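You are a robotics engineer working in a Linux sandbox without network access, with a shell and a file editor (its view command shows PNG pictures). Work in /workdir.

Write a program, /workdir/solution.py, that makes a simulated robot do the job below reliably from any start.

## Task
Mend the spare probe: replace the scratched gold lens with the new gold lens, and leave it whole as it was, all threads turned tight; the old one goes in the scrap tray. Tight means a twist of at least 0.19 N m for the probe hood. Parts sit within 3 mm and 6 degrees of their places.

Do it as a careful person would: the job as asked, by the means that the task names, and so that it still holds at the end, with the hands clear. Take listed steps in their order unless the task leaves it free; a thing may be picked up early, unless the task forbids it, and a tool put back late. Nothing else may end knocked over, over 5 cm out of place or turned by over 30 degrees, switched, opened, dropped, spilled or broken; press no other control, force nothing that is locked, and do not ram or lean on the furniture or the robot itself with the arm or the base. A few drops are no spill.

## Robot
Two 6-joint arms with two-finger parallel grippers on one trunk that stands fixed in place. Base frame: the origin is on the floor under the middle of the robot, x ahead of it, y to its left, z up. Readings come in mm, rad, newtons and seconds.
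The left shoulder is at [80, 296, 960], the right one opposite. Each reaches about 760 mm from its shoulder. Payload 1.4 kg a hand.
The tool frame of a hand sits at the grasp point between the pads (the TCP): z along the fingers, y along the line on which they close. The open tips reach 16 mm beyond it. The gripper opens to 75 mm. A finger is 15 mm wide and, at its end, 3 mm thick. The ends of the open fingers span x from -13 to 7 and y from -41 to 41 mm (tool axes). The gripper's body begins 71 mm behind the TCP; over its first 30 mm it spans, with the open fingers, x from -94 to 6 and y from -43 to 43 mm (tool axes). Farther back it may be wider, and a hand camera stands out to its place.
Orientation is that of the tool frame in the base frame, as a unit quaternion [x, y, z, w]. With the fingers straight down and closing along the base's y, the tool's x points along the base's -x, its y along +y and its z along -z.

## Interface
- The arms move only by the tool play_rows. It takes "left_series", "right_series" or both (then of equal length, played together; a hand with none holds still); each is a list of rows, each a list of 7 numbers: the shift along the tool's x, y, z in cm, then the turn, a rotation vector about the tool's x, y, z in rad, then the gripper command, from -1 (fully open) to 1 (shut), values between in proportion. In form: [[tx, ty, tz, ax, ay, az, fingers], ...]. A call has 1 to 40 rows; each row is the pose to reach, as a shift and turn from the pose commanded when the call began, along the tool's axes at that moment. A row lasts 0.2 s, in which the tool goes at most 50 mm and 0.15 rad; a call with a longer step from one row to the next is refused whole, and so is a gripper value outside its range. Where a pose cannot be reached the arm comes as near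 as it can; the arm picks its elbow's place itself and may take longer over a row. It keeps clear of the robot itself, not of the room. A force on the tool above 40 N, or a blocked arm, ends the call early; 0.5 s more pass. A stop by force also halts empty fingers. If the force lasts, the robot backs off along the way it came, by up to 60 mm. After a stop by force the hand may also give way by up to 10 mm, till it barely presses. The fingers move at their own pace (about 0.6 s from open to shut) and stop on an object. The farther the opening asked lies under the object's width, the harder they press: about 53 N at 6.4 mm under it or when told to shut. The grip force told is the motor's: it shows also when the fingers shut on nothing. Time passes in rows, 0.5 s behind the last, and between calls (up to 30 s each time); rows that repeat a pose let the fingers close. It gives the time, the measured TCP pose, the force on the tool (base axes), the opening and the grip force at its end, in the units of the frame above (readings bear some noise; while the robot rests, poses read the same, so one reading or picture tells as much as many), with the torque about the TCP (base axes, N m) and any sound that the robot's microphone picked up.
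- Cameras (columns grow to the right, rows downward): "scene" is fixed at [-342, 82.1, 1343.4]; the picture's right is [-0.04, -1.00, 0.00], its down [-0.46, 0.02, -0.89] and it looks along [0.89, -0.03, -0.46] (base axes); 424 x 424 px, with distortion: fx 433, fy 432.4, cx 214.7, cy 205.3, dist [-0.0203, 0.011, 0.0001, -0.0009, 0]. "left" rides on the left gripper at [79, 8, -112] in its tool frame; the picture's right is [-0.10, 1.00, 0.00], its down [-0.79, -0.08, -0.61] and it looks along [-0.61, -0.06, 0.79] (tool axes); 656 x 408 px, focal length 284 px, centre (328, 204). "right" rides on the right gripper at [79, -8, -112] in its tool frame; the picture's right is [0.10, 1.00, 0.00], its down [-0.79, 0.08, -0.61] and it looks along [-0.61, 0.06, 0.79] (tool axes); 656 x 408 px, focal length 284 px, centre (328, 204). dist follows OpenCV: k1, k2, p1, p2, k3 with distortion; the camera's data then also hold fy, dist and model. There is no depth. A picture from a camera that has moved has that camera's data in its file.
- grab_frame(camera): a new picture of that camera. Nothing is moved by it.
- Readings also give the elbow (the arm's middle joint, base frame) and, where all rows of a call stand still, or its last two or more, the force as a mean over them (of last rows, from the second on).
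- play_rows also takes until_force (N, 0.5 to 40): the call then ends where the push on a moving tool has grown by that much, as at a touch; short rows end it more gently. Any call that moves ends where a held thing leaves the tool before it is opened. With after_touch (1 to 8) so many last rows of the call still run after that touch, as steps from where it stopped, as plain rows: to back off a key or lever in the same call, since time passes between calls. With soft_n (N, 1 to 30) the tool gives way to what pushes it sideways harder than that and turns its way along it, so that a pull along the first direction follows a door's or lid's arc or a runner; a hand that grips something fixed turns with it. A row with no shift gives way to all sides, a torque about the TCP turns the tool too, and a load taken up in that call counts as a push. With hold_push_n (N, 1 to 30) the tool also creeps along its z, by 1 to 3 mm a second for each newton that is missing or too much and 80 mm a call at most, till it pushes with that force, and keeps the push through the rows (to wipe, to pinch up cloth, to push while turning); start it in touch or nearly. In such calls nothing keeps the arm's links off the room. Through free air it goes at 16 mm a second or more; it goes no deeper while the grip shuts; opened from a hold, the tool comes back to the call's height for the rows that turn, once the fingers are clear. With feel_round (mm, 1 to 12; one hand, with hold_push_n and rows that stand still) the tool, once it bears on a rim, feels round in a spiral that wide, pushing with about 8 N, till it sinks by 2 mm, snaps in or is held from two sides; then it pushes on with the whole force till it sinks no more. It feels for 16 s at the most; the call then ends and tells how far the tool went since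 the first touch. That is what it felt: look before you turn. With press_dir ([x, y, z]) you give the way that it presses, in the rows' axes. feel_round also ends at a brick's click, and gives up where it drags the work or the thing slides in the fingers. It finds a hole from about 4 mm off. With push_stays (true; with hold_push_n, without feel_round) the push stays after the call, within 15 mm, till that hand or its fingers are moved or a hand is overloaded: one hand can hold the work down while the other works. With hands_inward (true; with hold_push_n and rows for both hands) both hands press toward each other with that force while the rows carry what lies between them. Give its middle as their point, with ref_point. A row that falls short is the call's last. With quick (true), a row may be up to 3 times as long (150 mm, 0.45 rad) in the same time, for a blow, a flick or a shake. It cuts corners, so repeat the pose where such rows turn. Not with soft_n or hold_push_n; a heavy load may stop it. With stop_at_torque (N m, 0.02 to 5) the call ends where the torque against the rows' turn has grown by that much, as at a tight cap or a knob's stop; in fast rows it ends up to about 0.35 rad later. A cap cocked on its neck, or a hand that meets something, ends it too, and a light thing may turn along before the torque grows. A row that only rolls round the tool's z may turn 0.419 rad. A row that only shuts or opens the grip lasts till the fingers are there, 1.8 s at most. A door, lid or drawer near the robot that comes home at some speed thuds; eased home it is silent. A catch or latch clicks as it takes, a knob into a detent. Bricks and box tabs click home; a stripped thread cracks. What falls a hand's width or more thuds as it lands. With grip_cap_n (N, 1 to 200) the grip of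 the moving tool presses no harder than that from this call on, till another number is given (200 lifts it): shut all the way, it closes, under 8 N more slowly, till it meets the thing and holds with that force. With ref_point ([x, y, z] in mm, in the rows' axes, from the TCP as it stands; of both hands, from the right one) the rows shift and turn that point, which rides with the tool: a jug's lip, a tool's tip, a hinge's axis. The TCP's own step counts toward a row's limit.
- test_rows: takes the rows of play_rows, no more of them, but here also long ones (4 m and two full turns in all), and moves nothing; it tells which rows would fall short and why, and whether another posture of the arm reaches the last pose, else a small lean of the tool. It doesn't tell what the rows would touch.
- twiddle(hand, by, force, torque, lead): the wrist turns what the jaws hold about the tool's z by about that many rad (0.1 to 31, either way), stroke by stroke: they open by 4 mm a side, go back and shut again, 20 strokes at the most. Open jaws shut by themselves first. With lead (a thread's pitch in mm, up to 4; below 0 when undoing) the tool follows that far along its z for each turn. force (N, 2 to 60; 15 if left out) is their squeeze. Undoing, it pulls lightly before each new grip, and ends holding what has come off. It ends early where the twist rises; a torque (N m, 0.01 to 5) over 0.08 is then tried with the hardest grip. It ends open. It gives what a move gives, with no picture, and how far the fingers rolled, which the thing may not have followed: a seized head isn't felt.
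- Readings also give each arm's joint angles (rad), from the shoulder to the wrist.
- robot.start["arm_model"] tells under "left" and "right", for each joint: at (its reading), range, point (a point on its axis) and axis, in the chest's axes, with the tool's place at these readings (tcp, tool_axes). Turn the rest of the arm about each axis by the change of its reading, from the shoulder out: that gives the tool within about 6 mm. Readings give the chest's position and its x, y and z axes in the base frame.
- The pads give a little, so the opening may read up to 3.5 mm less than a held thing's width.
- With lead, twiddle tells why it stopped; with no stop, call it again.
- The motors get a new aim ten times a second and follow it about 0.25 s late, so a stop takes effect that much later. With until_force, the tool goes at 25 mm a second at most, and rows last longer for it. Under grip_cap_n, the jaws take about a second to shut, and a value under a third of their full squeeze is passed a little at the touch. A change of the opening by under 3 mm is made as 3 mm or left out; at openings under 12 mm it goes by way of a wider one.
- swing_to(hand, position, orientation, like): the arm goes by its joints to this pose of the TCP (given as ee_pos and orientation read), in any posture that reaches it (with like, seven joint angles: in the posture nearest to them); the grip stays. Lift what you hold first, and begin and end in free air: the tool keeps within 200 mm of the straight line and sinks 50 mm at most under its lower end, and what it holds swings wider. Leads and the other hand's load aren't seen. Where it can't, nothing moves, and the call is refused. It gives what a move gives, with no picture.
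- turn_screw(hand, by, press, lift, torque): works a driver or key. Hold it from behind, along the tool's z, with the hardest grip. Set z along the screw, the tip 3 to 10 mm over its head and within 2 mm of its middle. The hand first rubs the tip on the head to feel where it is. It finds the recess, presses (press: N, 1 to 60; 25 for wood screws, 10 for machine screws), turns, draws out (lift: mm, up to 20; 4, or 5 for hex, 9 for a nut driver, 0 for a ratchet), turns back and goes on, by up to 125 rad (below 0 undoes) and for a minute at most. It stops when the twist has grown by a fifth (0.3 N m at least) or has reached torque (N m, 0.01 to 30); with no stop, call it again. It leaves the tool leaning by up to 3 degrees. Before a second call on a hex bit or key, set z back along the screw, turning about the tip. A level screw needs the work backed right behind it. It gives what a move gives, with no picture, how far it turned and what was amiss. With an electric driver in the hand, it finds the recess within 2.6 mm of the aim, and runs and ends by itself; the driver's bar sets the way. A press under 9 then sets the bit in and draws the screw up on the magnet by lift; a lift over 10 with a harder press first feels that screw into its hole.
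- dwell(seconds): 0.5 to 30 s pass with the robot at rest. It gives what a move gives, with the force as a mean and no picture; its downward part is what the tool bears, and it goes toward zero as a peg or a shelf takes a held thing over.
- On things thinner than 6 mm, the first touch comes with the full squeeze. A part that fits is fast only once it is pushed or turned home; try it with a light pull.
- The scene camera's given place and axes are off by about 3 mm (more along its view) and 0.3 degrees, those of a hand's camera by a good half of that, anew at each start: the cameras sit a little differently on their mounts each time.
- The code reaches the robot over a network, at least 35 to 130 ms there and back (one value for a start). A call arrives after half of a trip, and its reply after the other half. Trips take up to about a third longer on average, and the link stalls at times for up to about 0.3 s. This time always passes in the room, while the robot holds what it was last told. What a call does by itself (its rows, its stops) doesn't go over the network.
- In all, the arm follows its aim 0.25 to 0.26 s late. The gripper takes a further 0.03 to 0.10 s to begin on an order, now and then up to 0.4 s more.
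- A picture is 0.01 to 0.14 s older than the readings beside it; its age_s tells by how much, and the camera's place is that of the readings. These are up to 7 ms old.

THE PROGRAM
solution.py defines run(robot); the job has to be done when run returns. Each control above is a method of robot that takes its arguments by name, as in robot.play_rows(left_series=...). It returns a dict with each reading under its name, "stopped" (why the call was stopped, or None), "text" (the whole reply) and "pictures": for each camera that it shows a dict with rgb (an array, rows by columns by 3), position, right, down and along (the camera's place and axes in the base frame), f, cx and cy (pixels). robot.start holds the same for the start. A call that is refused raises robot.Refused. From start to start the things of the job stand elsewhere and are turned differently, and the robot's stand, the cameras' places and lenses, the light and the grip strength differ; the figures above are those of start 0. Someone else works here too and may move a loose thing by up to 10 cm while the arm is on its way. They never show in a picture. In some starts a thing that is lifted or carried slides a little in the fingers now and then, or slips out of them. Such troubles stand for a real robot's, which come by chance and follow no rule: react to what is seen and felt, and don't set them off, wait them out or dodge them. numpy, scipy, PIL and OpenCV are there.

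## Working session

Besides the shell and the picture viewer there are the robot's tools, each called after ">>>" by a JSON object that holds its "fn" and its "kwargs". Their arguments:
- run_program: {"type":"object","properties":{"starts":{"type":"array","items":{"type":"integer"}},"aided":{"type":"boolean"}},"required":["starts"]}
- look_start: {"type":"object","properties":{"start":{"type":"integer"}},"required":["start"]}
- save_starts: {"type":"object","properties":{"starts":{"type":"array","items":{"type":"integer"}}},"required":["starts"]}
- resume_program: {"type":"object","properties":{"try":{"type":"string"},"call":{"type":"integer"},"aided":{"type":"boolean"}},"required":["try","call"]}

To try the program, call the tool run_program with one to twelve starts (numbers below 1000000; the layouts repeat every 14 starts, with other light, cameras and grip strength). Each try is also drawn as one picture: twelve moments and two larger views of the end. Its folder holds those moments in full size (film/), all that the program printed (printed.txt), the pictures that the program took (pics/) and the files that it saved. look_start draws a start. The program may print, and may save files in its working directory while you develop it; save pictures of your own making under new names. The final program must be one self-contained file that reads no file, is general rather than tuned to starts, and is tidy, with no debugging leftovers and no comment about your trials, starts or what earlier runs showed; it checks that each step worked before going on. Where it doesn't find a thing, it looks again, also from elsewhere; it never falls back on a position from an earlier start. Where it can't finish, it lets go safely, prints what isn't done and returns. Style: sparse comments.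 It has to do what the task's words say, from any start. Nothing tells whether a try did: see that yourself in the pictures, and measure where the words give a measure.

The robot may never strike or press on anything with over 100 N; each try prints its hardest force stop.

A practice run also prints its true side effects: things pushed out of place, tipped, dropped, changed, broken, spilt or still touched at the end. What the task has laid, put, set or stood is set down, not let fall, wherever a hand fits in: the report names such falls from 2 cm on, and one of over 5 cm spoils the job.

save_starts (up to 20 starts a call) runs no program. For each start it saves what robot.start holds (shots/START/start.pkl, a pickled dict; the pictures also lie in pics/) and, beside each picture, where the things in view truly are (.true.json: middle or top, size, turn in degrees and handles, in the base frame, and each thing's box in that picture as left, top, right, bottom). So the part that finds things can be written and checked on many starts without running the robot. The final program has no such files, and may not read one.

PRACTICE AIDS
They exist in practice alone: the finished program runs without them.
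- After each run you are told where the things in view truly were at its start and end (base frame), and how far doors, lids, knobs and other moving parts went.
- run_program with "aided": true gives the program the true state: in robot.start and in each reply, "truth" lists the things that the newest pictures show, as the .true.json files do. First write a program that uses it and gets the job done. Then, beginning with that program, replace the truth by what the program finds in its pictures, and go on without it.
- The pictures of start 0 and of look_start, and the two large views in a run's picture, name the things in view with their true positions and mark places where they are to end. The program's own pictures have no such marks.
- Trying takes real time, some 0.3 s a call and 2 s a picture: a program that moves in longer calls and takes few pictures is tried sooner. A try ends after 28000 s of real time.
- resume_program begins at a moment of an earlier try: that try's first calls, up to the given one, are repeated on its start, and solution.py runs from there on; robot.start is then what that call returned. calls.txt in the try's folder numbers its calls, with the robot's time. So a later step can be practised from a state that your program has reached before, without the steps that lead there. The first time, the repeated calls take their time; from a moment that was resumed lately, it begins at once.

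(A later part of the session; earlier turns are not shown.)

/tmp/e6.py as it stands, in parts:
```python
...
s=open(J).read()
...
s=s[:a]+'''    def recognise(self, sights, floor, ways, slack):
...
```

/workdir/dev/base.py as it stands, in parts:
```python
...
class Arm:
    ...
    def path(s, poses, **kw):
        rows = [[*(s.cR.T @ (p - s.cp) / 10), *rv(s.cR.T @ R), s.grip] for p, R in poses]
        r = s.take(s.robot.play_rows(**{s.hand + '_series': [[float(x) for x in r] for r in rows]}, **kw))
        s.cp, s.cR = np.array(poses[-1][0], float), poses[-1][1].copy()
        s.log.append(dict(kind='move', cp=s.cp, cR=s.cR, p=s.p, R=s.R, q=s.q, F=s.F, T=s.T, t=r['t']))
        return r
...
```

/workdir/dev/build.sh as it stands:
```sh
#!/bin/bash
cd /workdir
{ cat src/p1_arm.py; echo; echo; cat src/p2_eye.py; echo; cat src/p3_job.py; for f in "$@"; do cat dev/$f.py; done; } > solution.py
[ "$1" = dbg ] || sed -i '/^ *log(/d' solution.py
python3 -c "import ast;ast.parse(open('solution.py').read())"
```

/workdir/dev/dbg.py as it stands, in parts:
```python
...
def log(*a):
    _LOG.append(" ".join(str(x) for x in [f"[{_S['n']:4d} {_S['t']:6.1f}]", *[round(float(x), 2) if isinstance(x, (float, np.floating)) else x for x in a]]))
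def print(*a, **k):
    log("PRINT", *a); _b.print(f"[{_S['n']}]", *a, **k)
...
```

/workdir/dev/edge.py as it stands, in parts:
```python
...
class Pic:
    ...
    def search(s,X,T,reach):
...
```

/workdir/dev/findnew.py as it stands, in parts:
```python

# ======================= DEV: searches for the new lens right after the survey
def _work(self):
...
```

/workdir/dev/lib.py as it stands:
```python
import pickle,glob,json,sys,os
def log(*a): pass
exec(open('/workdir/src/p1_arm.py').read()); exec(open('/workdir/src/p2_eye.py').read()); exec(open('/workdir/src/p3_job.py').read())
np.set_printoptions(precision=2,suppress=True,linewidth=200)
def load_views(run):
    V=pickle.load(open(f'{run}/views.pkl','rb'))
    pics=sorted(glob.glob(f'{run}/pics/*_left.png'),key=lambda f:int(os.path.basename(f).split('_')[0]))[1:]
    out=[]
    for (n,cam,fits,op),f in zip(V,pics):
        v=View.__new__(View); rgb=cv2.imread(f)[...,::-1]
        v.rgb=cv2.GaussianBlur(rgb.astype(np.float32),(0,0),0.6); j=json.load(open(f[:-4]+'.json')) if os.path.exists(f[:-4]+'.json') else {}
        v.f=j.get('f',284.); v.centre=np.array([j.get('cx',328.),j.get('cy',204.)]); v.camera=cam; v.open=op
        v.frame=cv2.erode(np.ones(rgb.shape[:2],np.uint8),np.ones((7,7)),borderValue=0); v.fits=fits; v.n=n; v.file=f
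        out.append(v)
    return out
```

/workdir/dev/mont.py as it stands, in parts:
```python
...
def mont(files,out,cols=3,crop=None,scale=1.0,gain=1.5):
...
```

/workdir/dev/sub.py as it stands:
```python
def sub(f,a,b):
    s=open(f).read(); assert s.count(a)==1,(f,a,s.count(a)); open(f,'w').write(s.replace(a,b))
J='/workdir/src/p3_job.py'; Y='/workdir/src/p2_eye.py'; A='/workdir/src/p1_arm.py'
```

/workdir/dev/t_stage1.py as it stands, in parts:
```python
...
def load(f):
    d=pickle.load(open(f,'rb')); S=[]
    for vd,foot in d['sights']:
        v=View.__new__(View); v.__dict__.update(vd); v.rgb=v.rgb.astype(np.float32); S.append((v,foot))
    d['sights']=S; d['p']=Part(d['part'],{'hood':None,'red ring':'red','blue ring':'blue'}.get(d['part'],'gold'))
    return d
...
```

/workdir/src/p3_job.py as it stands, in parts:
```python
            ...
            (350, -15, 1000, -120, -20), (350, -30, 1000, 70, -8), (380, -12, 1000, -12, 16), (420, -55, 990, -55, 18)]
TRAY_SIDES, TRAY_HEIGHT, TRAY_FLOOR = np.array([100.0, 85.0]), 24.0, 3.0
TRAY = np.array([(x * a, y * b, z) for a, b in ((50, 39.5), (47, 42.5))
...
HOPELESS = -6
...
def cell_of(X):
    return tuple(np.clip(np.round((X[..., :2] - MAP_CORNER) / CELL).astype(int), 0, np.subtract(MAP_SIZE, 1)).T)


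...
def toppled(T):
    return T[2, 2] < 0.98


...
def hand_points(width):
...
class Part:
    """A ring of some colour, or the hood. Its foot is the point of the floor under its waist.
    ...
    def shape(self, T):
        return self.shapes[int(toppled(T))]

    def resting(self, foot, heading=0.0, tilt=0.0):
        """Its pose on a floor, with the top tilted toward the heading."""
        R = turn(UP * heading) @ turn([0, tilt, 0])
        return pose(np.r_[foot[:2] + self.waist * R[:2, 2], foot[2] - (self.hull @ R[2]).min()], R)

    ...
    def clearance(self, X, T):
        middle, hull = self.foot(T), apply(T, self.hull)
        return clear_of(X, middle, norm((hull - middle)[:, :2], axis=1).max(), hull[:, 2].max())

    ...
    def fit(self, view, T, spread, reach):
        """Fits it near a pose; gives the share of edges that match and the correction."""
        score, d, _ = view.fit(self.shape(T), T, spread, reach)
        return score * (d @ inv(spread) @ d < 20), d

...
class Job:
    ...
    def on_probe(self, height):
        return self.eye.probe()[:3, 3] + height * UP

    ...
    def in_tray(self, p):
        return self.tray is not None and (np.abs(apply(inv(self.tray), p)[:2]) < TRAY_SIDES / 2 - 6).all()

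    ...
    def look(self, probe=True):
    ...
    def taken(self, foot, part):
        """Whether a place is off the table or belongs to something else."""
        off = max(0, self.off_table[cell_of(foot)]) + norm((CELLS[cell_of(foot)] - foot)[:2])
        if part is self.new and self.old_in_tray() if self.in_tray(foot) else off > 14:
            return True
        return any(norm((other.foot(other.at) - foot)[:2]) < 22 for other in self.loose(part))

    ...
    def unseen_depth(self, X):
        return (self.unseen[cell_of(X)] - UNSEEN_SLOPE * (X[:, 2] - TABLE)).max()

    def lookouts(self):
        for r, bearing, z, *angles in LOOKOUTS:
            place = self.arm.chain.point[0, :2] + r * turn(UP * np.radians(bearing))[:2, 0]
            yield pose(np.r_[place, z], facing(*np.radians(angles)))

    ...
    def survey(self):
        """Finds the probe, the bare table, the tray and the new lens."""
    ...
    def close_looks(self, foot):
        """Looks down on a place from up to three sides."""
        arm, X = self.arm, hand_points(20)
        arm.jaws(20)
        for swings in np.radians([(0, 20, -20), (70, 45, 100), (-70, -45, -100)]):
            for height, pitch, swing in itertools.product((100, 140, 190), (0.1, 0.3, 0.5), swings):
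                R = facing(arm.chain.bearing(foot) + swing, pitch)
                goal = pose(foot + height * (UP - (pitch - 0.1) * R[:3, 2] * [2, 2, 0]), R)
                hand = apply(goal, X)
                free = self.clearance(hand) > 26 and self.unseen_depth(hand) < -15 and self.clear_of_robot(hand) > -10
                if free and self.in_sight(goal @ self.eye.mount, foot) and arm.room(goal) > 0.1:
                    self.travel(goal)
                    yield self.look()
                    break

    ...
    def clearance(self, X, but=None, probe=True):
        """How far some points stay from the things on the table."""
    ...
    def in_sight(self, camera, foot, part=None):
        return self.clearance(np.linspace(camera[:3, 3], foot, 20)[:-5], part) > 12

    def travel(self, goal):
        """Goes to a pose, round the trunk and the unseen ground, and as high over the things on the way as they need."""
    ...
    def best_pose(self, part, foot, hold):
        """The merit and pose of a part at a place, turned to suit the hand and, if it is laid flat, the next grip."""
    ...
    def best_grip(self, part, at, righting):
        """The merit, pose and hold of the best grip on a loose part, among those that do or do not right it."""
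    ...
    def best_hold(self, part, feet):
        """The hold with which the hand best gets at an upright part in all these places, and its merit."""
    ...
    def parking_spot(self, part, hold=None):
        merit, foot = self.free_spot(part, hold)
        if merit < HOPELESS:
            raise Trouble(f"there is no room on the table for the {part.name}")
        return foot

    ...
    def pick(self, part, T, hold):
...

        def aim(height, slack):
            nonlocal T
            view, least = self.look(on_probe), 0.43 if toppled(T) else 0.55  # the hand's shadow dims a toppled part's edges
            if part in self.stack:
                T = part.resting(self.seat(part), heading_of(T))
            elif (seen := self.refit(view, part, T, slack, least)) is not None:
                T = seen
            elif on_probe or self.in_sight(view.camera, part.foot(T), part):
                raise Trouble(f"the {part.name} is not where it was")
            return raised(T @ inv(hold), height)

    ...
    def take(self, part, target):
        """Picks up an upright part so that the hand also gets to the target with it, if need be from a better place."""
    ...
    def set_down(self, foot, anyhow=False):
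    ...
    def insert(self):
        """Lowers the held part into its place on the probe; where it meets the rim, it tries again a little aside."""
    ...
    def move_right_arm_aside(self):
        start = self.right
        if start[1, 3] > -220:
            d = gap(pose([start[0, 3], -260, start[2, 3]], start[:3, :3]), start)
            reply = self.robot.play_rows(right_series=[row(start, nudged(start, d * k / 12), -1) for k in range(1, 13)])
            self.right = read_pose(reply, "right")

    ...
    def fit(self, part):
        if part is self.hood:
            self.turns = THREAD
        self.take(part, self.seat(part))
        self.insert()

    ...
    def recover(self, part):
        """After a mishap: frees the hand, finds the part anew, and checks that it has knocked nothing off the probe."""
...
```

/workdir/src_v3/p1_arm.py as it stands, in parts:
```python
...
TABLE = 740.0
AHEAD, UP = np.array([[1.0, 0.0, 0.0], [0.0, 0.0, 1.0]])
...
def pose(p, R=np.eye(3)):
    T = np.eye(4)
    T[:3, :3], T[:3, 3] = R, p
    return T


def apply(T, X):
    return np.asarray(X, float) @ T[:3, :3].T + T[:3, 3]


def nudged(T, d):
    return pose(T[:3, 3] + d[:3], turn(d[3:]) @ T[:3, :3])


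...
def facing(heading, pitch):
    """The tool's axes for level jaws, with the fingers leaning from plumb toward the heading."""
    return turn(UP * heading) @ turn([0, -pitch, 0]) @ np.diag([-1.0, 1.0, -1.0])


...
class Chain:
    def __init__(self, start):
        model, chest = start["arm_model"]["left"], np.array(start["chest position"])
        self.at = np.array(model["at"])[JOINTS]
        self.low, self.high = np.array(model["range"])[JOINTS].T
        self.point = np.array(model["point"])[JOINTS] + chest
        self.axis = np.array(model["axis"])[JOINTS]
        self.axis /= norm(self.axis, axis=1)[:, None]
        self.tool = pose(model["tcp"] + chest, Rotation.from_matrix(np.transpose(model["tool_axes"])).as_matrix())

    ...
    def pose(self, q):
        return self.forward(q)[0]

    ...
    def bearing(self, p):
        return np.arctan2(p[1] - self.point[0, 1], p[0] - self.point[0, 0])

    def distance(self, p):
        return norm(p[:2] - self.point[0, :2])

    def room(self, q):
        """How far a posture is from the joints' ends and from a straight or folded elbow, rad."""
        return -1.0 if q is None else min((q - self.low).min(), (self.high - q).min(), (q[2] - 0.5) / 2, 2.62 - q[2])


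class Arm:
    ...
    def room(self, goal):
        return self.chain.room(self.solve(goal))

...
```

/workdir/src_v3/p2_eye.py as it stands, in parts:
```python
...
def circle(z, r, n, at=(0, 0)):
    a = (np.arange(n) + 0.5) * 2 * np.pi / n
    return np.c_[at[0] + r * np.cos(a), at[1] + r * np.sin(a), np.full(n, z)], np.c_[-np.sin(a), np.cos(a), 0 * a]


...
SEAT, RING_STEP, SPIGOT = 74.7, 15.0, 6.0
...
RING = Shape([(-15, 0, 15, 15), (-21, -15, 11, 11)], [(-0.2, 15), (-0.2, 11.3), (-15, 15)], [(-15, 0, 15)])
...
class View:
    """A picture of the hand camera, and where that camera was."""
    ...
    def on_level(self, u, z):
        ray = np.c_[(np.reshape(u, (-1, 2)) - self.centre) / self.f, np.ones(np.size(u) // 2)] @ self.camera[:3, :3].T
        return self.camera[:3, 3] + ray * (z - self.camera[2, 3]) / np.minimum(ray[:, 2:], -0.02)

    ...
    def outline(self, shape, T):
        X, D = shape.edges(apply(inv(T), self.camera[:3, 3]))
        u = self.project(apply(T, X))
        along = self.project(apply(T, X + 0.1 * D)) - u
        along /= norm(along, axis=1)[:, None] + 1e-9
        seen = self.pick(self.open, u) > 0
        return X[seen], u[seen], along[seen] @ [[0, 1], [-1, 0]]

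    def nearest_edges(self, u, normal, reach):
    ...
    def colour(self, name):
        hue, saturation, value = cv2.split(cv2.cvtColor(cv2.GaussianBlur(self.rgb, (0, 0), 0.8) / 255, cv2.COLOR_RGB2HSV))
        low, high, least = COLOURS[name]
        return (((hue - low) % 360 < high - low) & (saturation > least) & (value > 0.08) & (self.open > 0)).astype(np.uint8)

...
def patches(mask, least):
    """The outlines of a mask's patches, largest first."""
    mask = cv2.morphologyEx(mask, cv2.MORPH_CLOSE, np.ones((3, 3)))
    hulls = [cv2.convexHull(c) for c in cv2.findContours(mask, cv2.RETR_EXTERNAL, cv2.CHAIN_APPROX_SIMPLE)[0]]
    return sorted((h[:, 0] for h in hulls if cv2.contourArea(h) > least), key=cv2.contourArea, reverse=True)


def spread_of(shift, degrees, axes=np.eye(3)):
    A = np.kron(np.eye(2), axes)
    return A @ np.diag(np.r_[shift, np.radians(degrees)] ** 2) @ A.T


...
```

View /workdir/view/m.png

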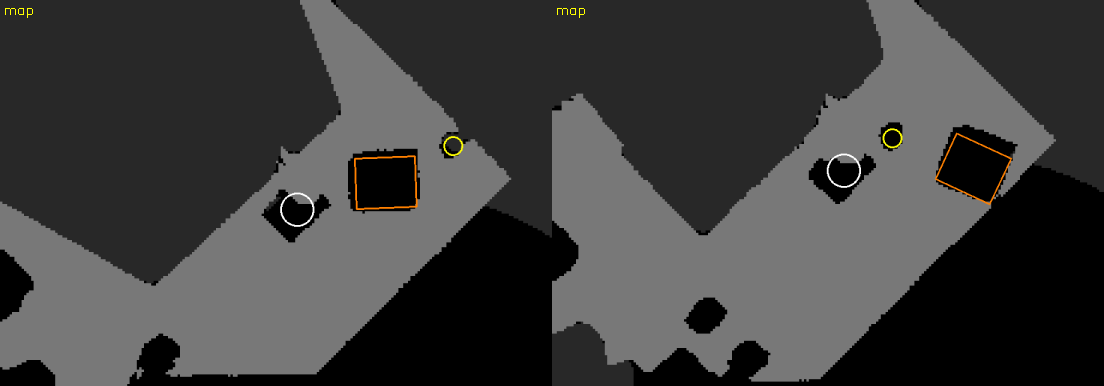

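```bash
cd /workdir && cat > dev/t_close.py <<'E'
exec(open('/workdir/dev/lib.py').read())
class Rb:
    def __init__(s,st): s.start=st
def job(run):
    S=pickle.load(open(run+'/state.pkl','rb')); j=Job(Rb(S['start']))
    for k in ('table','off_table','unseen','tray','right'): setattr(j,k,S[k])
    j.eye.x=S['x']; j.eye.mount=S['mount']; j.arm.error=S['err']; j.probe_known=True; j.stack=[]
    j.arm.jaws=lambda *a:None; j.poses=[]; j.travel=lambda g:j.poses.append(g); j.look=lambda:None
    return j,S
if __name__=='__main__':
  for run,foot in (('runs/059_start507',[556,-94,740]),('runs/059_start510',[657,72,740])):
    j,S=job(run); foot=np.array(foot,float); arm=j.arm; X=hand_points(20); print(run,arm.chain.distance(foot), j.off_table[cell_of(foot)])
    for height,pitch in itertools.product((100,140,190),(0.1,0.3,0.5,0.7)):
        R = facing(arm.chain.bearing(foot), pitch); goal = pose(foot + height * (UP - (pitch - 0.1) * R[:3, 2] * [2, 2, 0]), R); hand=apply(goal,X)
        print(height,pitch,round(j.clearance(hand)),round(j.unseen_depth(hand)),round(arm.room(goal),2),j.in_sight(goal@j.eye.mount,foot))
    for x in range(720,160,-40):
        print(x,''.join(str(len(list(j.close_looks(np.array([x,y,740.]))))) if j.off_table[cell_of(np.array([x,y]))]<0 else '.' for y in range(520,-200,-30)))
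E
python3 dev/t_close.py
```

```text
runs/059_start507 633.2879597781723 14.3876
100 0.1 58 13 -1.0 True
100 0.3 58 -15 -1.0 True
100 0.5 58 -35 0.01 True
100 0.7 59 -72 0.47 True
140 0.1 98 1 -1.0 True
140 0.3 98 -27 -1.0 True
140 0.5 98 -59 0.06 True
140 0.7 78 -112 0.53 True
190 0.1 148 -14 -1.0 True
190 0.3 148 -44 -1.0 True
190 0.5 148 -95 0.07 True
190 0.7 121 -167 0.58 True
720 ..............000.......
680 ...............000......
640 ...............1000.....
600 ...............111100...
560 .............2223311....
520 ...........233333333110.
480 ..........1223333333311.
440 .........3333233333333..
400 .......33333333333333...
360 ......3333333333333.....
320 ...........3333333......
280 ..............333.......
240 ...............3........
200 ........................
runs/059_start510 638.9629175468635 -51.950394
100 0.1 88 -34 -1.0 True
100 0.3 87 -40 -1.0 True
100 0.5 65 -48 -1.0 True
100 0.7 37 -70 0.45 True
140 0.1 98 -46 -1.0 True
140 0.3 98 -49 -1.0 True
140 0.5 82 -67 -0.0 True
140 0.7 50 -90 0.52 True
190 0.1 138 -61 -1.0 True
190 0.3 118 -68 -1.0 True
190 0.5 98 -84 0.01 True
190 0.7 98 -135 0.57 True
720 ..............0000......
680 ..............00000.....
640 .............11100000...
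600 ...........123311110000.
560 ..........2222233311100.
520 ........233332333333....
480 32.....333333333333.....
440 333...33333333333333....
400 333333333333333333......
360 ...33333333333333.......
320 .........3333333........
280 ..............3.........
240 ........................
200 ........................
```

```bash
cd /workdir && python3 - <<'E'
exec(open('dev/sub.py').read())
sub(J,'''            for height, pitch, swing in itertools.product((100, 140, 190), (0.1, 0.3, 0.5), swings):''','''            for (height, pitch), swing in itertools.product(CLOSE_LOOKS, swings):''')
sub(J,'''TRAY_SIDES, TRAY_HEIGHT''','''CLOSE_LOOKS = [*itertools.product((100, 140, 190), (0.1, 0.3, 0.5)), (100, 0.7), (150, 0.7), (120, 0.85)]  # height, pitch
TRAY_SIDES, TRAY_HEIGHT''')
sub(J,"else off > 14","else off > 22")
E
sed -i "s/ if j.off_table\[cell_of(np.array(\[x,y\]))\]<0 else '.'//; s/^    for height,pitch in itertools.product((100,140,190),(0.1,0.3,0.5,0.7)):/    for height,pitch in []:/" dev/t_close.py; python3 dev/t_close.py
cat > dev/t_aim.py <<'E'
exec(open('/workdir/dev/lib.py').read())
def pv(f):
    v=View.__new__(View); rgb=cv2.imread(f)[...,::-1]; j=json.load(open(f[:-4]+'.json'))
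    v.rgb=cv2.GaussianBlur(rgb.astype(np.float32),(0,0),0.6); v.f=j['f']; v.centre=np.array([j['cx'],j['cy']])
    v.camera=pose(j['position'],Rotation.from_matrix(np.c_[j['right'],j['down'],j['along']]).as_matrix())
    v.frame=cv2.erode(np.ones(rgb.shape[:2],np.uint8),np.ones((7,7)),borderValue=0); v.open=v.frame.copy(); return v
if __name__=='__main__':
  ims=[]
  for f in sys.argv[1:]:
    v=pv(f); p=Part('new lens','gold'); m=v.colour('gold'); P=min(patches(m,100),key=lambda q:norm(q.mean(0)-[328,170])); u=cv2.minEnclosingCircle(P)[0]
    foot=np.r_[v.on_level(u,TABLE+12)[0][:2],TABLE]
    sc,d,_=v.fit(RING,p.resting(foot),spread_of([8,8,6],[2,2,.1]),12); T=nudged(p.resting(foot),d)
    X,uu,nn=v.outline(RING,T); e,s=v.nearest_edges(uu,nn,2)
    print(f[-22:],round(sc,2),T[:3,3],np.degrees(d[3:5]),'strong',np.mean(s>.1).round(2),'near',np.mean(norm(e-uu,axis=1)<.7).round(2),'level',v.rgb[m>0].mean(0))
    im=cv2.resize(np.clip(v.rgb[...,::-1]*2.5,0,255).astype(np.uint8),None,fx=5,fy=5,interpolation=cv2.INTER_CUBIC)
    for (x,y),ok,st in zip(uu,norm(e-uu,axis=1)<.7,s): cv2.circle(im,(int(5*x+2.5),int(5*y+2.5)),2,(0,255,0) if ok and st>.1 else (255,0,0) if st<=.1 else (0,0,255),-1)
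    c=(5*np.array(u)).astype(int); ims.append(im[max(0,c[1]-200):c[1]+200,c[0]-200:c[0]+200])
  sys.path.insert(0,'/workdir/dev'); from mont import mont; mont(ims,'/workdir/view/m.png',3,gain=1)
E
python3 dev/t_aim.py runs/058_start507/pics/{302,307,317}_left.png
```

```text
runs/059_start507 633.2879597781723 14.3876
720 000000000000111111111110
680 000000000001222221111110
640 000000000112222222211111
600 000000000222222222221111
560 000000022222222233223111
520 000002222222333333333222
480 000022222212333333333222
440 000222222333323333333322
400 001112233333333333333322
360 011222333333333333333222
320 012211333333333333333222
280 021112333333333333333222
240 111122222233333322222222
200 111112212211122222222222
runs/059_start510 638.9629175468635 -51.950394
720 000000000122221111111110
680 110000012222222221111111
640 110000122222222221111111
600 000002222211233223321211
560 210122222223222333332111
520 122323222333323333332221
480 332232233333333333332222
440 333323333333333333332222
400 333333333333333333332222
360 223333333333333333332222
320 223333333333333333333222
280 223333333333333333333222
240 123332222233333322222222
200 111111212211122222222222
t507/pics/302_left.png 0.77 [544.97 -95.16 758.27] [-0.21  2.38] strong 0.99 near 0.79 level [35.94 32.75 14.57]
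t507/pics/307_left.png 0.7 [544.19 -94.8  759.79] [0.39 3.32] strong 0.93 near 0.72 level [37.15 34.52 16.11]
t507/pics/317_left.png 0.56 [546.24 -94.41 759.33] [-0.25  3.86] strong 0.96 near 0.55 level [32.45 30.08 15.59]
```

View /workdir/view/m.png

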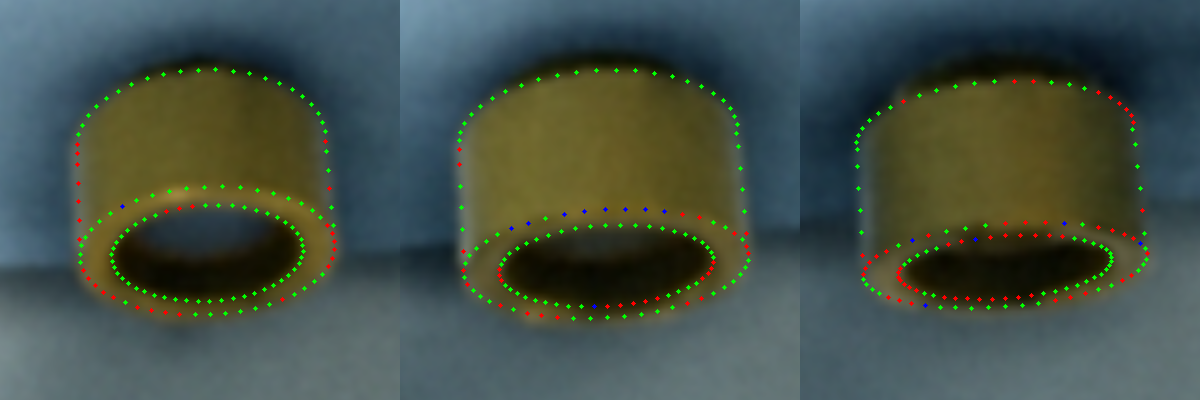

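```bash
cd /workdir && cat > dev/t_scores.py <<'E'
import glob,re,os,collections,numpy as np,sys
S=collections.defaultdict(list)
for r in sorted(glob.glob('runs/0[3-9]*')):
    if not os.path.exists(r+'/log.txt') or r[5:8]<sys.argv[1]: continue
    ctx=None;k=0;part=None
    for l in open(r+'/log.txt'):
        if m:=re.search(r'\] >> (\w+) ?(hood|\w+ ring|\w+ lens)?',l):
            if m[1]!='release' or ctx=='set_down': ctx=m[1] if m[1]!='release' else 'put'; k=0
            if m[2]: part=m[2]
        tag=r[5:8]+'_'+r[14:]+':'+l[1:5].strip()
        if m:=re.search(r'\] refit (hood|\w+ ring|\w+ lens) (\S+)',l):
            if ctx in('take','put'): S[ctx,min(k,2),m[1]].append((float(m[2]),tag)); k+=1
        if (m:=re.search(r'\] sits (hood|\w+ ring|\w+ lens) (\S+)',l)) and ctx in('insert','tighten'): S[ctx,'sits',m[1]].append((float(m[2]),tag))
        if (m:=re.search(r"\] look \d+ \[([^]]*)\].* held ",l)) and ctx in('take','insert','set_down'):
            v=[float(x) for x in re.findall(r'\d\.\d+',m[1])]; S[ctx,'held',part].append((max(v[:2]),tag))
for k,v in sorted(S.items(),key=str):
    v.sort(); a=np.array([x for x,_ in v]); print(k,len(a),np.percentile(a,[5,25,50]).round(2),[(x,t) for x,t in v if x>.3][:3],'| <=.3:',(a<=.3).sum())
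E
python3 dev/t_scores.py 038 | tr -d "'"
```

```text
(insert, held, blue ring) 154 [0.68 0.73 0.79] [(0.65, 042_270:388), (0.65, 051_340:398), (0.67, 042_266:369)] | <=.3: 0
(insert, held, hood) 221 [0.82 0.87 0.9 ] [(0.8, 042_265:498), (0.81, 051_340:521), (0.81, 051_349:507)] | <=.3: 0
(insert, held, new lens) 385 [0.62 0.69 0.74] [(0.5, 048_300:3532), (0.51, 042_270:314), (0.53, 048_300:3556)] | <=.3: 0
(insert, held, red ring) 147 [0.68 0.76 0.82] [(0.57, 052_361:554), (0.6, 052_361:565), (0.65, 052_361:573)] | <=.3: 0
(insert, sits, blue ring) 30 [0.75 0.82 0.88] [(0.62, 052_361:469), (0.75, 051_340:416), (0.75, 053_375:754)] | <=.3: 0
(insert, sits, hood) 27 [0.76 0.82 0.85] [(0.74, 051_342:503), (0.76, 051_340:555), (0.77, 052_361:664)] | <=.3: 0
(insert, sits, new lens) 30 [0.77 0.81 0.9 ] [(0.75, 051_351:352), (0.77, 052_361:407), (0.78, 053_371:531)] | <=.3: 0
(insert, sits, red ring) 30 [0.79 0.85 0.89] [(0.76, 052_361:586), (0.78, 053_373:710), (0.8, 051_340:465)] | <=.3: 0
(put, 0, blue ring) 71 [0.7  0.77 0.82] [(0.65, 038_241:358), (0.69, 040_242:421), (0.69, 040_242:460)] | <=.3: 0
(put, 0, hood) 136 [0.65 0.8  0.86] [(0.4, 049_322:179), (0.62, 049_323:173), (0.63, 053_373:812)] | <=.3: 1
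(put, 0, new lens) 14 [0.7  0.74 0.77] [(0.67, 053_375:636), (0.71, 048_300:3598), (0.71, 052_358:486)] | <=.3: 0
(put, 0, red ring) 79 [0.71 0.8  0.85] [(0.41, 053_374:841), (0.42, 052_359:734), (0.61, 057_460:349)] | <=.3: 0
(put, 0, scratched lens) 84 [0.57 0.68 0.75] [(0.34, 053_376:584), (0.44, 053_370:617), (0.53, 049_323:454)] | <=.3: 1
(set_down, held, blue ring) 71 [0.6  0.7  0.75] [(0.46, 049_327:362), (0.55, 049_325:339), (0.58, 042_265:231)] | <=.3: 0
(set_down, held, hood) 137 [0.61 0.75 0.82] [(0.34, 053_376:1108), (0.48, 041_256:302), (0.57, 049_324:180)] | <=.3: 0
(set_down, held, new lens) 14 [0.58 0.62 0.66] [(0.56, 042_268:337), (0.59, 048_300:1527), (0.6, 048_300:2045)] | <=.3: 0
(set_down, held, red ring) 81 [0.62 0.73 0.79] [(0.51, 052_359:702), (0.56, 049_324:312), (0.58, 040_242:250)] | <=.3: 0
(set_down, held, scratched lens) 85 [0.6  0.66 0.75] [(0.38, 053_370:607), (0.52, 049_320:572), (0.55, 053_376:574)] | <=.3: 0
(take, held, blue ring) 132 [0.63 0.73 0.77] [(0.4, 053_374:521), (0.43, 049_327:356), (0.55, 052_361:272)] | <=.3: 0
(take, held, hood) 183 [0.82 0.87 0.9 ] [(0.76, 038_237:132), (0.81, 042_265:770), (0.81, 051_340:134)] | <=.3: 2
(take, held, new lens) 60 [0.62 0.69 0.78] [(0.54, 042_268:313), (0.58, 048_300:2606), (0.62, 048_300:2095)] | <=.3: 0
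(take, held, red ring) 139 [0.69 0.76 0.8 ] [(0.49, 052_361:550), (0.56, 052_362:883), (0.6, 051_342:404)] | <=.3: 0
(take, held, scratched lens) 88 [0.62 0.7  0.77] [(0.59, 051_351:271), (0.6, 041_253:376), (0.6, 049_323:487)] | <=.3: 0
(take, 0, blue ring) 66 [0.31 0.8  0.86] [(0.51, 053_374:501), (0.72, 051_340:360), (0.75, 051_342:328)] | <=.3: 4
(take, 0, hood) 58 [0.76 0.82 0.86] [(0.75, 051_340:470), (0.76, 042_260:445), (0.76, 042_270:463)] | <=.3: 2
(take, 0, new lens) 63 [0.68 0.84 0.89] [(0.67, 048_300:2074), (0.77, 042_265:285), (0.77, 048_300:521)] | <=.3: 3
(take, 0, red ring) 63 [0.71 0.83 0.88] [(0.48, 052_362:861), (0.62, 049_323:242), (0.71, 040_248:334)] | <=.3: 1
(take, 0, scratched lens) 17 [0.58 0.82 0.85] [(0.72, 050_320:436), (0.74, 053_377:318), (0.76, 052_358:356)] | <=.3: 1
(take, 1, blue ring) 62 [0.75 0.81 0.84] [(0.74, 053_380:492), (0.75, 051_342:333), (0.76, 051_349:344)] | <=.3: 2
(take, 1, hood) 56 [0.85 0.9  0.92] [(0.8, 051_342:449), (0.85, 042_264:450), (0.85, 042_266:464)] | <=.3: 0
(take, 1, new lens) 60 [0.68 0.79 0.85] [(0.66, 048_300:1559), (0.68, 042_265:289), (0.68, 048_300:1049)] | <=.3: 0
(take, 1, red ring) 60 [0.72 0.84 0.88] [(0.32, 052_362:866), (0.7, 052_361:540), (0.71, 052_361:479)] | <=.3: 0
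(take, 1, scratched lens) 16 [0.53 0.7  0.82] [(0.63, 048_300:105), (0.63, 049_323:475), (0.69, 038_239:593)] | <=.3: 1
(take, 2, blue ring) 61 [0.72 0.79 0.85] [(0.66, 042_265:354), (0.71, 052_361:422), (0.72, 042_270:353)] | <=.3: 1
(take, 2, hood) 56 [0.85 0.9  0.92] [(0.82, 042_265:798), (0.83, 051_342:452), (0.85, 042_266:468)] | <=.3: 0
(take, 2, new lens) 60 [0.69 0.76 0.79] [(0.66, 042_268:303), (0.68, 051_351:299), (0.69, 042_266:300)] | <=.3: 0
(take, 2, red ring) 60 [0.7  0.79 0.85] [(0.66, 052_361:483), (0.7, 052_358:798), (0.7, 052_361:544)] | <=.3: 1
(take, 2, scratched lens) 16 [0.47 0.66 0.74] [(0.57, 049_323:480), (0.63, 048_300:108), (0.66, 050_328:470)] | <=.3: 1
(tighten, sits, hood) 12 [0.77 0.8  0.84] [(0.77, 051_342:620), (0.77, 051_349:649), (0.78, 051_340:653)] | <=.3: 0
```

```bash
cd /workdir && python3 - <<'E'
exec(open('dev/sub.py').read())
sub(J,'''        def aim(height, slack):
            nonlocal T
            view, least = self.look(on_probe), 0.43 if toppled(T) else 0.55  # the hand's shadow dims a toppled part's edges
''','''        def aim(height, slack):
            nonlocal T
            view = self.look(on_probe)
            least = 0.43 if toppled(T) or height < part.depth else 0.55  # the hand's shadow dims the edges
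''')
E
cat > dev/t_far.py <<'E'
exec(open('/workdir/dev/t_close.py').read().split("if __name__")[0])
for run in ('runs/059_start507','runs/059_start510'):
    j,S=job(run); p=j.new; seat=j.on_probe(SEAT-6); print(run,S['new'][:2,3])
    for x in range(740,400,-30):
        s=''
        for y in range(200,-180,-30):
            f=np.array([x,y,740.])
            if j.off_table[cell_of(f)]>0 or j.clearance(f[None])<16 : s+='    .'; continue
            m=j.best_hold(p,[f,seat])[0]
            if m<HOPELESS: m2=max(j.best_grip(p,p.resting(f),r)[0] for r in (True,False)); s+='%4d*'%max(-99,m2)
            else: s+='%4d '%m
        print(x,s,round(j.arm.chain.distance(np.array([x,20]))))
E
python3 dev/t_far.py
```

```text
runs/059_start507 [550.06 -88.23]
740     .    .    . -68* -65*    .    .    .    .    .    .    .    . 735
710     .    .    .    . -62* -63*    .    .    .    .    .    .    . 708
680     .    .    .    .   6    3   -3     .    .    .    .    .    . 680
650     .    .    .    .   5    6   11    1     .    .    .    .    . 653
620     .    .    .    .   6   11   11    8    6     .    .    .    . 626
590     .    .    .   7   10   11   10   10    8    3     .    .    . 599
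560     .    .    .   9    9    5    2    3   12    8     .    .    . 573
530     .    .   8    7     .    .    .    .    .   8   10   10     . 547
500    2     .    .   8     .    .   6    0     .   9   12   11    9  521
470     .    .    .    .    .    .    .    .    .   8   12   12     . 496
440     .    .    .    .    .    .    .    .    .   9   12     .    . 472
410     .    .    .   8   11   10   10   10   10   12   11     .    . 448
runs/059_start510 [569.26  95.23]
740     .    .    . -67* -62* -62* -63*    .    .    .    .    .    . 735
710     .    .    .    .  -1  -62* -62* -63*    .    .    .    .    . 708
680     .    .    .   2    6    7    4  -62* -62*    .    .    .    . 680
650     .    .   6    9   11   11    9   10    0  -62*    .    .    . 653
620     .    .   2    9   11   11    7    7    7    2   -5     .    . 626
590    3     .   8    9   11   12    1     .   3    3    4   -2     . 599
560     .    .    .  10   11   12   -2     .    .    .    .   7  -65* 573
530     .    .    .    .  11    6     .    .   4   -4     .   0     . 547
500     .    .    .   6   10   10     .    .   0     .    .    .    . 521
470     .    .   4    8   12   12    8    1     .    .    .    .    . 496
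440   12   11   10   12   12   12   12   12   10     .    .    .    . 472
410   12   12   12   12   12   12   12   12     .    .    .    .    . 448
```

```bash
cd /workdir && cat > dev/moved.py <<'E'


# ======================= DEV: puts the new lens elsewhere, then has it found and gripped from the old belief
def _work(self):
    self.move_right_arm_aside(); self.survey()
    part, home = self.new, self.new.at.copy()
    rng = np.random.default_rng(int(abs(self.eye.x[0] * 1000 + self.eye.x[1] * 77)))
    maps = [m.copy() for m in (self.table, self.off_table, self.unseen)]
    def pickspot(k):
        best = []
        for _ in range(400):
            a, r = rng.uniform(0, 6.283), rng.uniform(35, 100); f = np.r_[home[:2, 3] + r * np.array([np.cos(a), np.sin(a)]), TABLE]
            if self.off_table[cell_of(f)] < -17 and self.clearance(f[None], part) > 27 and not self.in_tray(f):
                best.append(([self.arm.chain.distance(f), self.off_table[cell_of(f)], -self.clearance(f[None], part)][k] + rng.uniform(0, 12), f))
        for _, f in sorted(best, key=first, reverse=True)[:150:2]:
            if self.best_hold(part, [f, part.foot(part.at)])[0] > -2: return f
    f = pickspot(0)
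    self.take(part, f)
    for k in range(3):
        self.set_down(f); was = part.at[:2, 3]
        self.table, self.off_table, self.unseen = [m.copy() for m in maps]
        self.travel(next(self.lookouts())); part.at = home.copy(); note = []
        for _ in range(5):
            try:
                if self.doubt: self.recover(part)
                f = pickspot(k + 1) if k < 2 else part.foot(part.at)
                self.take(part, f); break
            except Trouble as t: note.append(str(t)[13:]); self.doubt = part
        _b.print(was.round(), round(self.arm.chain.distance(was)), note, bool(self.held))
        if not self.held: return
        if self.best_pose(part, f, self.hold)[0] < -3: f = self.parking_spot(part, self.hold)
    self.set_down(f)
Job.work = _work
Job.withdraw = lambda self: self.travel(next(self.lookouts()))
E
dev/build.sh dbg moved && echo ok
```

```text
ok
```

>>> {"fn": "run_program", "kwargs": {"starts": [518,519,520,521,522,524,525,529], "aided": true}}

```text
start 518: the program ran to its end; ended at 662 s after 337 calls; force stops 0; side effects: none; picture: runs/060_start518/film.png
truly, at the start (base frame, mm): gold lens middle [500.0, -53.0, 750.0], turned 78.0 degrees; red stop ring middle [442.0, 159.0, 849.0], turned -45.0 degrees; probe hood middle [442.0, 159.0, 837.0], turned -45.0 degrees; scrap tray top [450.0, 34.0, 743.0], turned -38.0 degrees; scrap tray middle [450.0, 34.0, 752.0], turned -38.0 degrees; optical flat case middle [202.0, 385.0, 749.0], turned -47.0 degrees; leaflet middle [553.0, 325.0, 873.0], turned -47.0 degrees
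truly, at the end (base frame, mm): gold lens middle [539.0, 16.0, 750.0], turned 105.0 degrees; probe hood middle [442.0, 159.0, 837.0], turned -45.0 degrees; scrap tray top [450.0, 34.0, 743.0], turned -38.0 degrees; leaflet middle [553.0, 325.0, 873.0], turned -47.0 degrees; optical flat case middle [202.0, 385.0, 749.0], turned -47.0 degrees; scrap tray middle [450.0, 34.0, 752.0], turned -38.0 degrees; brown mailer right back ear middle [99.0, 525.0, 741.0], turned to 0.0 degrees (shut 90.0, open 0.0)
truly, parts that move: brown mailer right back ear turns from 90 (shut) to 0 (open) degrees: 0 at the start, 0 to 0 on the way, 0 at the end; brown mailer right inner wall turns from 90 (shut) to 0 (open) degrees: 0 at the start, 0 to 0 on the way, 0 at the end
[606. -65.] 657 ['issed the new lens'] True
[420. -92.] 533 ['issed the new lens'] True
[544.  11.] 564 ['issed the new lens'] True

start 519: the program ran to its end; ended at 627 s after 305 calls; force stops 0; side effects: none; picture: runs/060_start519/film.png
truly, at the start (base frame, mm): gold lens middle [518.0, -39.0, 750.0], turned 105.0 degrees; probe hood middle [513.0, 159.0, 837.0], turned -45.0 degrees; scrap tray top [654.0, 88.0, 743.0], turned -45.0 degrees; optical flat case middle [272.0, 385.0, 749.0], turned -47.0 degrees; scrap tray middle [654.0, 88.0, 752.0], turned -45.0 degrees
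truly, at the end (base frame, mm): gold lens middle [524.0, 52.0, 750.0], turned 112.0 degrees; probe hood middle [513.0, 159.0, 837.0], turned -45.0 degrees; scrap tray top [654.0, 88.0, 743.0], turned -45.0 degrees; leaflet middle [710.0, 318.0, 873.0], turned -35.0 degrees; scrap tray middle [654.0, 88.0, 752.0], turned -45.0 degrees
truly, parts that move: brown mailer right inner wall turns from 90 (shut) to 0 (open) degrees: 0 at the start, 0 to 0 on the way, 0 at the end; brown mailer right wall top turns from 90 (shut) to 0 (open) degrees: 0 at the start, 0 to 0 on the way, 0 at the end; brown mailer right outer wall turns from 90 (shut) to 0 (open) degrees: -0 at the start, -0 to -0 on the way, -0 at the end; brown mailer right back ear turns from 90 (shut) to 0 (open) degrees: 0 at the start, 0 to 0 on the way, 0 at the end; brown mailer right lid wing turns from 90 (shut) to 0 (open) degrees: 0 at the start, 0 to 0 on the way, 0 at the end
[ 593. -117.] 677 ['is not where it was'] True
[483. -76.] 565 ['is not where it was'] True
[536.  55.] 536 ['is not where it was'] True

start 520: the program ran to its end; ended at 733 s after 351 calls; force stops 0; side effects: none; picture: runs/060_start520/film.png
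truly, at the start (base frame, mm): gold lens middle [598.0, 104.0, 750.0], turned -25.0 degrees; probe hood middle [513.0, 230.0, 837.0], turned -45.0 degrees; scrap tray top [458.0, 127.0, 743.0], turned 12.0 degrees; sphere case middle [202.0, 385.0, 752.0], turned -47.0 degrees; optical flat case middle [272.0, 456.0, 749.0], turned -47.0 degrees; brown mailer right inner wall middle [164.0, 487.0, 741.0], turned to 0.0 degrees (shut 90.0, open 0.0); scrap tray middle [458.0, 127.0, 752.0], turned 12.0 degrees; brown mailer right wall top middle [141.0, 509.0, 741.0], turned to 0.0 degrees (shut 90.0, open 0.0); brown mailer right outer wall middle [118.0, 532.0, 741.0], turned to -0.0 degrees (shut 90.0, open 0.0); brown mailer right back ear middle [170.0, 596.0, 741.0], turned to 0.0 degrees (shut 90.0, open 0.0); leaflet middle [629.0, 441.0, 873.0], turned -45.0 degrees
truly, at the end (base frame, mm): gold lens middle [522.0, 71.0, 750.0], turned -129.0 degrees; probe hood middle [513.0, 230.0, 837.0], turned -45.0 degrees; scrap tray top [458.0, 127.0, 743.0], turned 12.0 degrees; scrap tray middle [458.0, 127.0, 752.0], turned 12.0 degrees; optical flat case middle [272.0, 456.0, 749.0], turned -47.0 degrees; leaflet middle [629.0, 441.0, 873.0], turned -45.0 degrees; brown mailer right inner wall middle [164.0, 487.0, 741.0], turned to 0.0 degrees (shut 90.0, open 0.0); brown mailer right wall top middle [141.0, 509.0, 741.0], turned to 0.0 degrees (shut 90.0, open 0.0); brown mailer right outer wall middle [118.0, 532.0, 741.0], turned to -0.0 degrees (shut 90.0, open 0.0)
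truly, parts that move: brown mailer right inner wall turns from 90 (shut) to 0 (open) degrees: 0 at the start, 0 to 0 on the way, 0 at the end; brown mailer right wall top turns from 90 (shut) to 0 (open) degrees: 0 at the start, 0 to 0 on the way, 0 at the end; brown mailer right outer wall turns from 90 (shut) to 0 (open) degrees: -0 at the start, -0 to -0 on the way, -0 at the end; brown mailer right back ear turns from 90 (shut) to 0 (open) degrees: 0 at the start, 0 to 0 on the way, 0 at the end
[681.  73.] 661 ['is not where it was'] True
[648.  40.] 643 ['is not where it was', 'was not found'] True
[500.  69.] 497 ['is not where it was'] True

start 521: the program ran to its end; ended at 795 s after 338 calls; force stops 4, the hardest at 43 N; side effects: none; picture: runs/060_start521/film.png
truly, at the start (base frame, mm): gold lens middle [543.0, -96.0, 750.0], turned 157.0 degrees; red stop ring middle [442.0, 159.0, 849.0], turned -45.0 degrees; probe hood middle [442.0, 159.0, 837.0], turned -45.0 degrees; scrap tray top [482.0, 16.0, 743.0], turned 92.0 degrees; leaflet middle [528.0, 306.0, 873.0], turned -47.0 degrees; optical flat case middle [202.0, 385.0, 749.0], turned -47.0 degrees; scrap tray middle [482.0, 16.0, 752.0], turned 92.0 degrees
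truly, at the end (base frame, mm): gold lens middle [535.0, -136.0, 750.0], turned 154.0 degrees; red stop ring middle [442.0, 159.0, 849.0], turned -45.0 degrees; probe hood middle [442.0, 159.0, 837.0], turned -45.0 degrees; scrap tray top [482.0, 16.0, 743.0], turned 92.0 degrees; leaflet middle [528.0, 306.0, 873.0], turned -47.0 degrees; optical flat case middle [202.0, 385.0, 749.0], turned -47.0 degrees; scrap tray middle [482.0, 16.0, 752.0], turned 92.0 degrees
truly, parts that move: brown mailer right back ear turns from 90 (shut) to 0 (open) degrees: 0 at the start, 0 to 0 on the way, 0 at the end; brown mailer right inner wall turns from 90 (shut) to 0 (open) degrees: 0 at the start, 0 to 0 on the way, 0 at the end
[630. -26.] 657 ['is not where it was'] True
[ 547. -136.] 654 ['is not where it was', 'w 28 (left hand): the force on the tool passed its limit at 40 N (the readings are from after the stop); the commanded pose is now the measured one', 'w 29 (left hand): the force on the tool passed its limit at 40 N (the readings are from after the stop); the commanded pose is now the measured one', 'w 4 (left hand): the force on the tool passed its limit at 43 N (the readings are from after the stop); the commanded pose is now the measured one', 'w 29 (left hand): the force on the tool passed its limit at 40 N (the readings are from after the stop); the commanded pose is now the measured one'] False

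start 522: the program ran to its end; ended at 631 s after 319 calls; force stops 0; side effects: none; picture: runs/060_start522/film.png
truly, at the start (base frame, mm): gold lens middle [531.0, 37.0, 750.0], turned 145.0 degrees; red stop ring middle [477.0, 194.0, 849.0], turned -45.0 degrees; probe hood middle [477.0, 194.0, 837.0], turned -45.0 degrees; scrap tray top [619.0, 124.0, 743.0], turned -45.0 degrees; sphere case middle [166.0, 350.0, 752.0], turned -47.0 degrees; optical flat case middle [237.0, 421.0, 749.0], turned -47.0 degrees; brown mailer right inner wall middle [128.0, 451.0, 741.0], turned to 0.0 degrees (shut 90.0, open 0.0); scrap tray middle [619.0, 124.0, 752.0], turned -45.0 degrees; leaflet middle [631.0, 454.0, 873.0], turned -45.0 degrees
truly, at the end (base frame, mm): gold lens middle [402.0, 121.0, 750.0], turned -153.0 degrees; red stop ring middle [477.0, 194.0, 849.0], turned -45.0 degrees; probe hood middle [477.0, 194.0, 837.0], turned -45.0 degrees; scrap tray top [619.0, 124.0, 743.0], turned -45.0 degrees; optical flat case middle [237.0, 421.0, 749.0], turned -47.0 degrees; sphere case middle [166.0, 350.0, 752.0], turned -47.0 degrees; leaflet middle [631.0, 454.0, 873.0], turned -45.0 degrees; brown mailer right inner wall middle [128.0, 451.0, 741.0], turned to 0.0 degrees (shut 90.0, open 0.0); scrap tray middle [619.0, 124.0, 752.0], turned -45.0 degrees
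truly, parts that move: brown mailer right inner wall turns from 90 (shut) to 0 (open) degrees: 0 at the start, 0 to 0 on the way, 0 at the end; brown mailer right back ear turns from 90 (shut) to 0 (open) degrees: 0 at the start, 0 to 0 on the way, 0 at the end; brown mailer right wall top turns from 90 (shut) to 0 (open) degrees: 0 at the start, 0 to 0 on the way, 0 at the end; brown mailer right outer wall turns from 90 (shut) to 0 (open) degrees: -0 at the start, -0 to -0 on the way, -0 at the end
[631.   8.] 641 ['is not where it was'] True
[595. -56.] 643 ['is not where it was'] True
[536. 121.] 509 ['is not where it was'] True

start 524: the program ran to its end; ended at 627 s after 315 calls; force stops 0; side effects: none; picture: runs/060_start524/film.png
truly, at the start (base frame, mm): gold lens middle [563.0, 77.0, 750.0], turned -58.0 degrees; probe hood middle [513.0, 159.0, 837.0], turned -45.0 degrees; scrap tray top [514.0, -56.0, 743.0], turned -112.0 degrees; scrap tray middle [514.0, -56.0, 752.0], turned -112.0 degrees; optical flat case middle [272.0, 385.0, 749.0], turned -47.0 degrees; leaflet middle [620.0, 306.0, 873.0], turned -47.0 degrees
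truly, at the end (base frame, mm): gold lens middle [504.0, 80.0, 750.0], turned -42.0 degrees; probe hood middle [513.0, 159.0, 837.0], turned -45.0 degrees; scrap tray top [514.0, -56.0, 743.0], turned -112.0 degrees; scrap tray middle [514.0, -56.0, 752.0], turned -112.0 degrees; optical flat case middle [272.0, 385.0, 749.0], turned -47.0 degrees; leaflet middle [623.0, 311.0, 873.0], turned -46.0 degrees
truly, parts that move: brown mailer right inner wall turns from 90 (shut) to 0 (open) degrees: 0 at the start, 0 to 0 on the way, 0 at the end; brown mailer right wall top turns from 90 (shut) to 0 (open) degrees: 0 at the start, 0 to 0 on the way, 0 at the end; brown mailer right outer wall turns from 90 (shut) to 0 (open) degrees: -0 at the start, -0 to -0 on the way, -0 at the end; brown mailer right back ear turns from 90 (shut) to 0 (open) degrees: 0 at the start, 0 to 0 on the way, 0 at the end; brown mailer right lid wing turns from 90 (shut) to 0 (open) degrees: 0 at the start, 0 to 0 on the way, 0 at the end
[668.  80.] 646 ['is not where it was'] True
[635. 141.] 597 ["t of the arm's reach"] True
[510.  98.] 493 ["t of the arm's reach"] True

start 525: the program ran to its end; ended at 286 s after 140 calls; force stops 0; side effects: pr rear is still touched; picture: runs/060_start525/film.png
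truly, at the start (base frame, mm): gold lens middle [576.0, 11.0, 750.0], turned -172.0 degrees; probe hood middle [442.0, 159.0, 837.0], turned -45.0 degrees; scrap tray top [509.0, 81.0, 743.0], turned 147.0 degrees; leaflet middle [601.0, 392.0, 873.0], turned -46.0 degrees; scrap tray middle [509.0, 81.0, 752.0], turned 147.0 degrees
truly, at the end (base frame, mm): gold lens middle [358.0, 290.0, 986.0], turned -170.0 degrees; probe hood middle [442.0, 159.0, 837.0], turned -45.0 degrees; scrap tray top [509.0, 81.0, 743.0], turned 147.0 degrees; leaflet middle [601.0, 392.0, 873.0], turned -46.0 degrees; scrap tray middle [509.0, 81.0, 752.0], turned 147.0 degrees
truly, parts that move: brown mailer right back ear turns from 90 (shut) to 0 (open) degrees: 0 at the start, 0 to 0 on the way, 0 at the end; brown mailer right inner wall turns from 90 (shut) to 0 (open) degrees: 0 at the start, 0 to 0 on the way, 0 at the end
[673.  14.] 676 ['issed the new lens'] True
[138] Stopped: the new lens does not come to rest at the table's height. Not done: the new lens is not on the probe; the scratched lens is not in the tray; the hood is not checked as tight.

start 529: the program ran to its end; ended at 686 s after 344 calls; force stops 0; side effects: none; picture: runs/060_start529/film.png
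truly, at the start (base frame, mm): gold lens middle [497.0, 185.0, 750.0], turned -5.0 degrees; red stop ring middle [407.0, 124.0, 849.0], turned -45.0 degrees; probe hood middle [407.0, 124.0, 837.0], turned -45.0 degrees; scrap tray top [513.0, 72.0, 743.0], turned 128.0 degrees; leaflet middle [548.0, 364.0, 873.0], turned -37.0 degrees; scrap tray middle [513.0, 72.0, 752.0], turned 128.0 degrees
truly, at the end (base frame, mm): gold lens middle [458.0, 165.0, 750.0], turned -98.0 degrees; probe hood middle [407.0, 124.0, 837.0], turned -45.0 degrees; scrap tray top [513.0, 72.0, 743.0], turned 128.0 degrees; leaflet middle [565.0, 383.0, 873.0], turned -39.0 degrees; scrap tray middle [513.0, 72.0, 752.0], turned 128.0 degrees
truly, parts that move: brown mailer right lid wing turns from 90 (shut) to 0 (open) degrees: 0 at the start, 0 to 0 on the way, 0 at the end
[574. 146.] 536 ['is not where it was'] True
[527. 231.] 472 ['is not where it was'] True
[438. 170.] 400 ['is not where it was'] True
```

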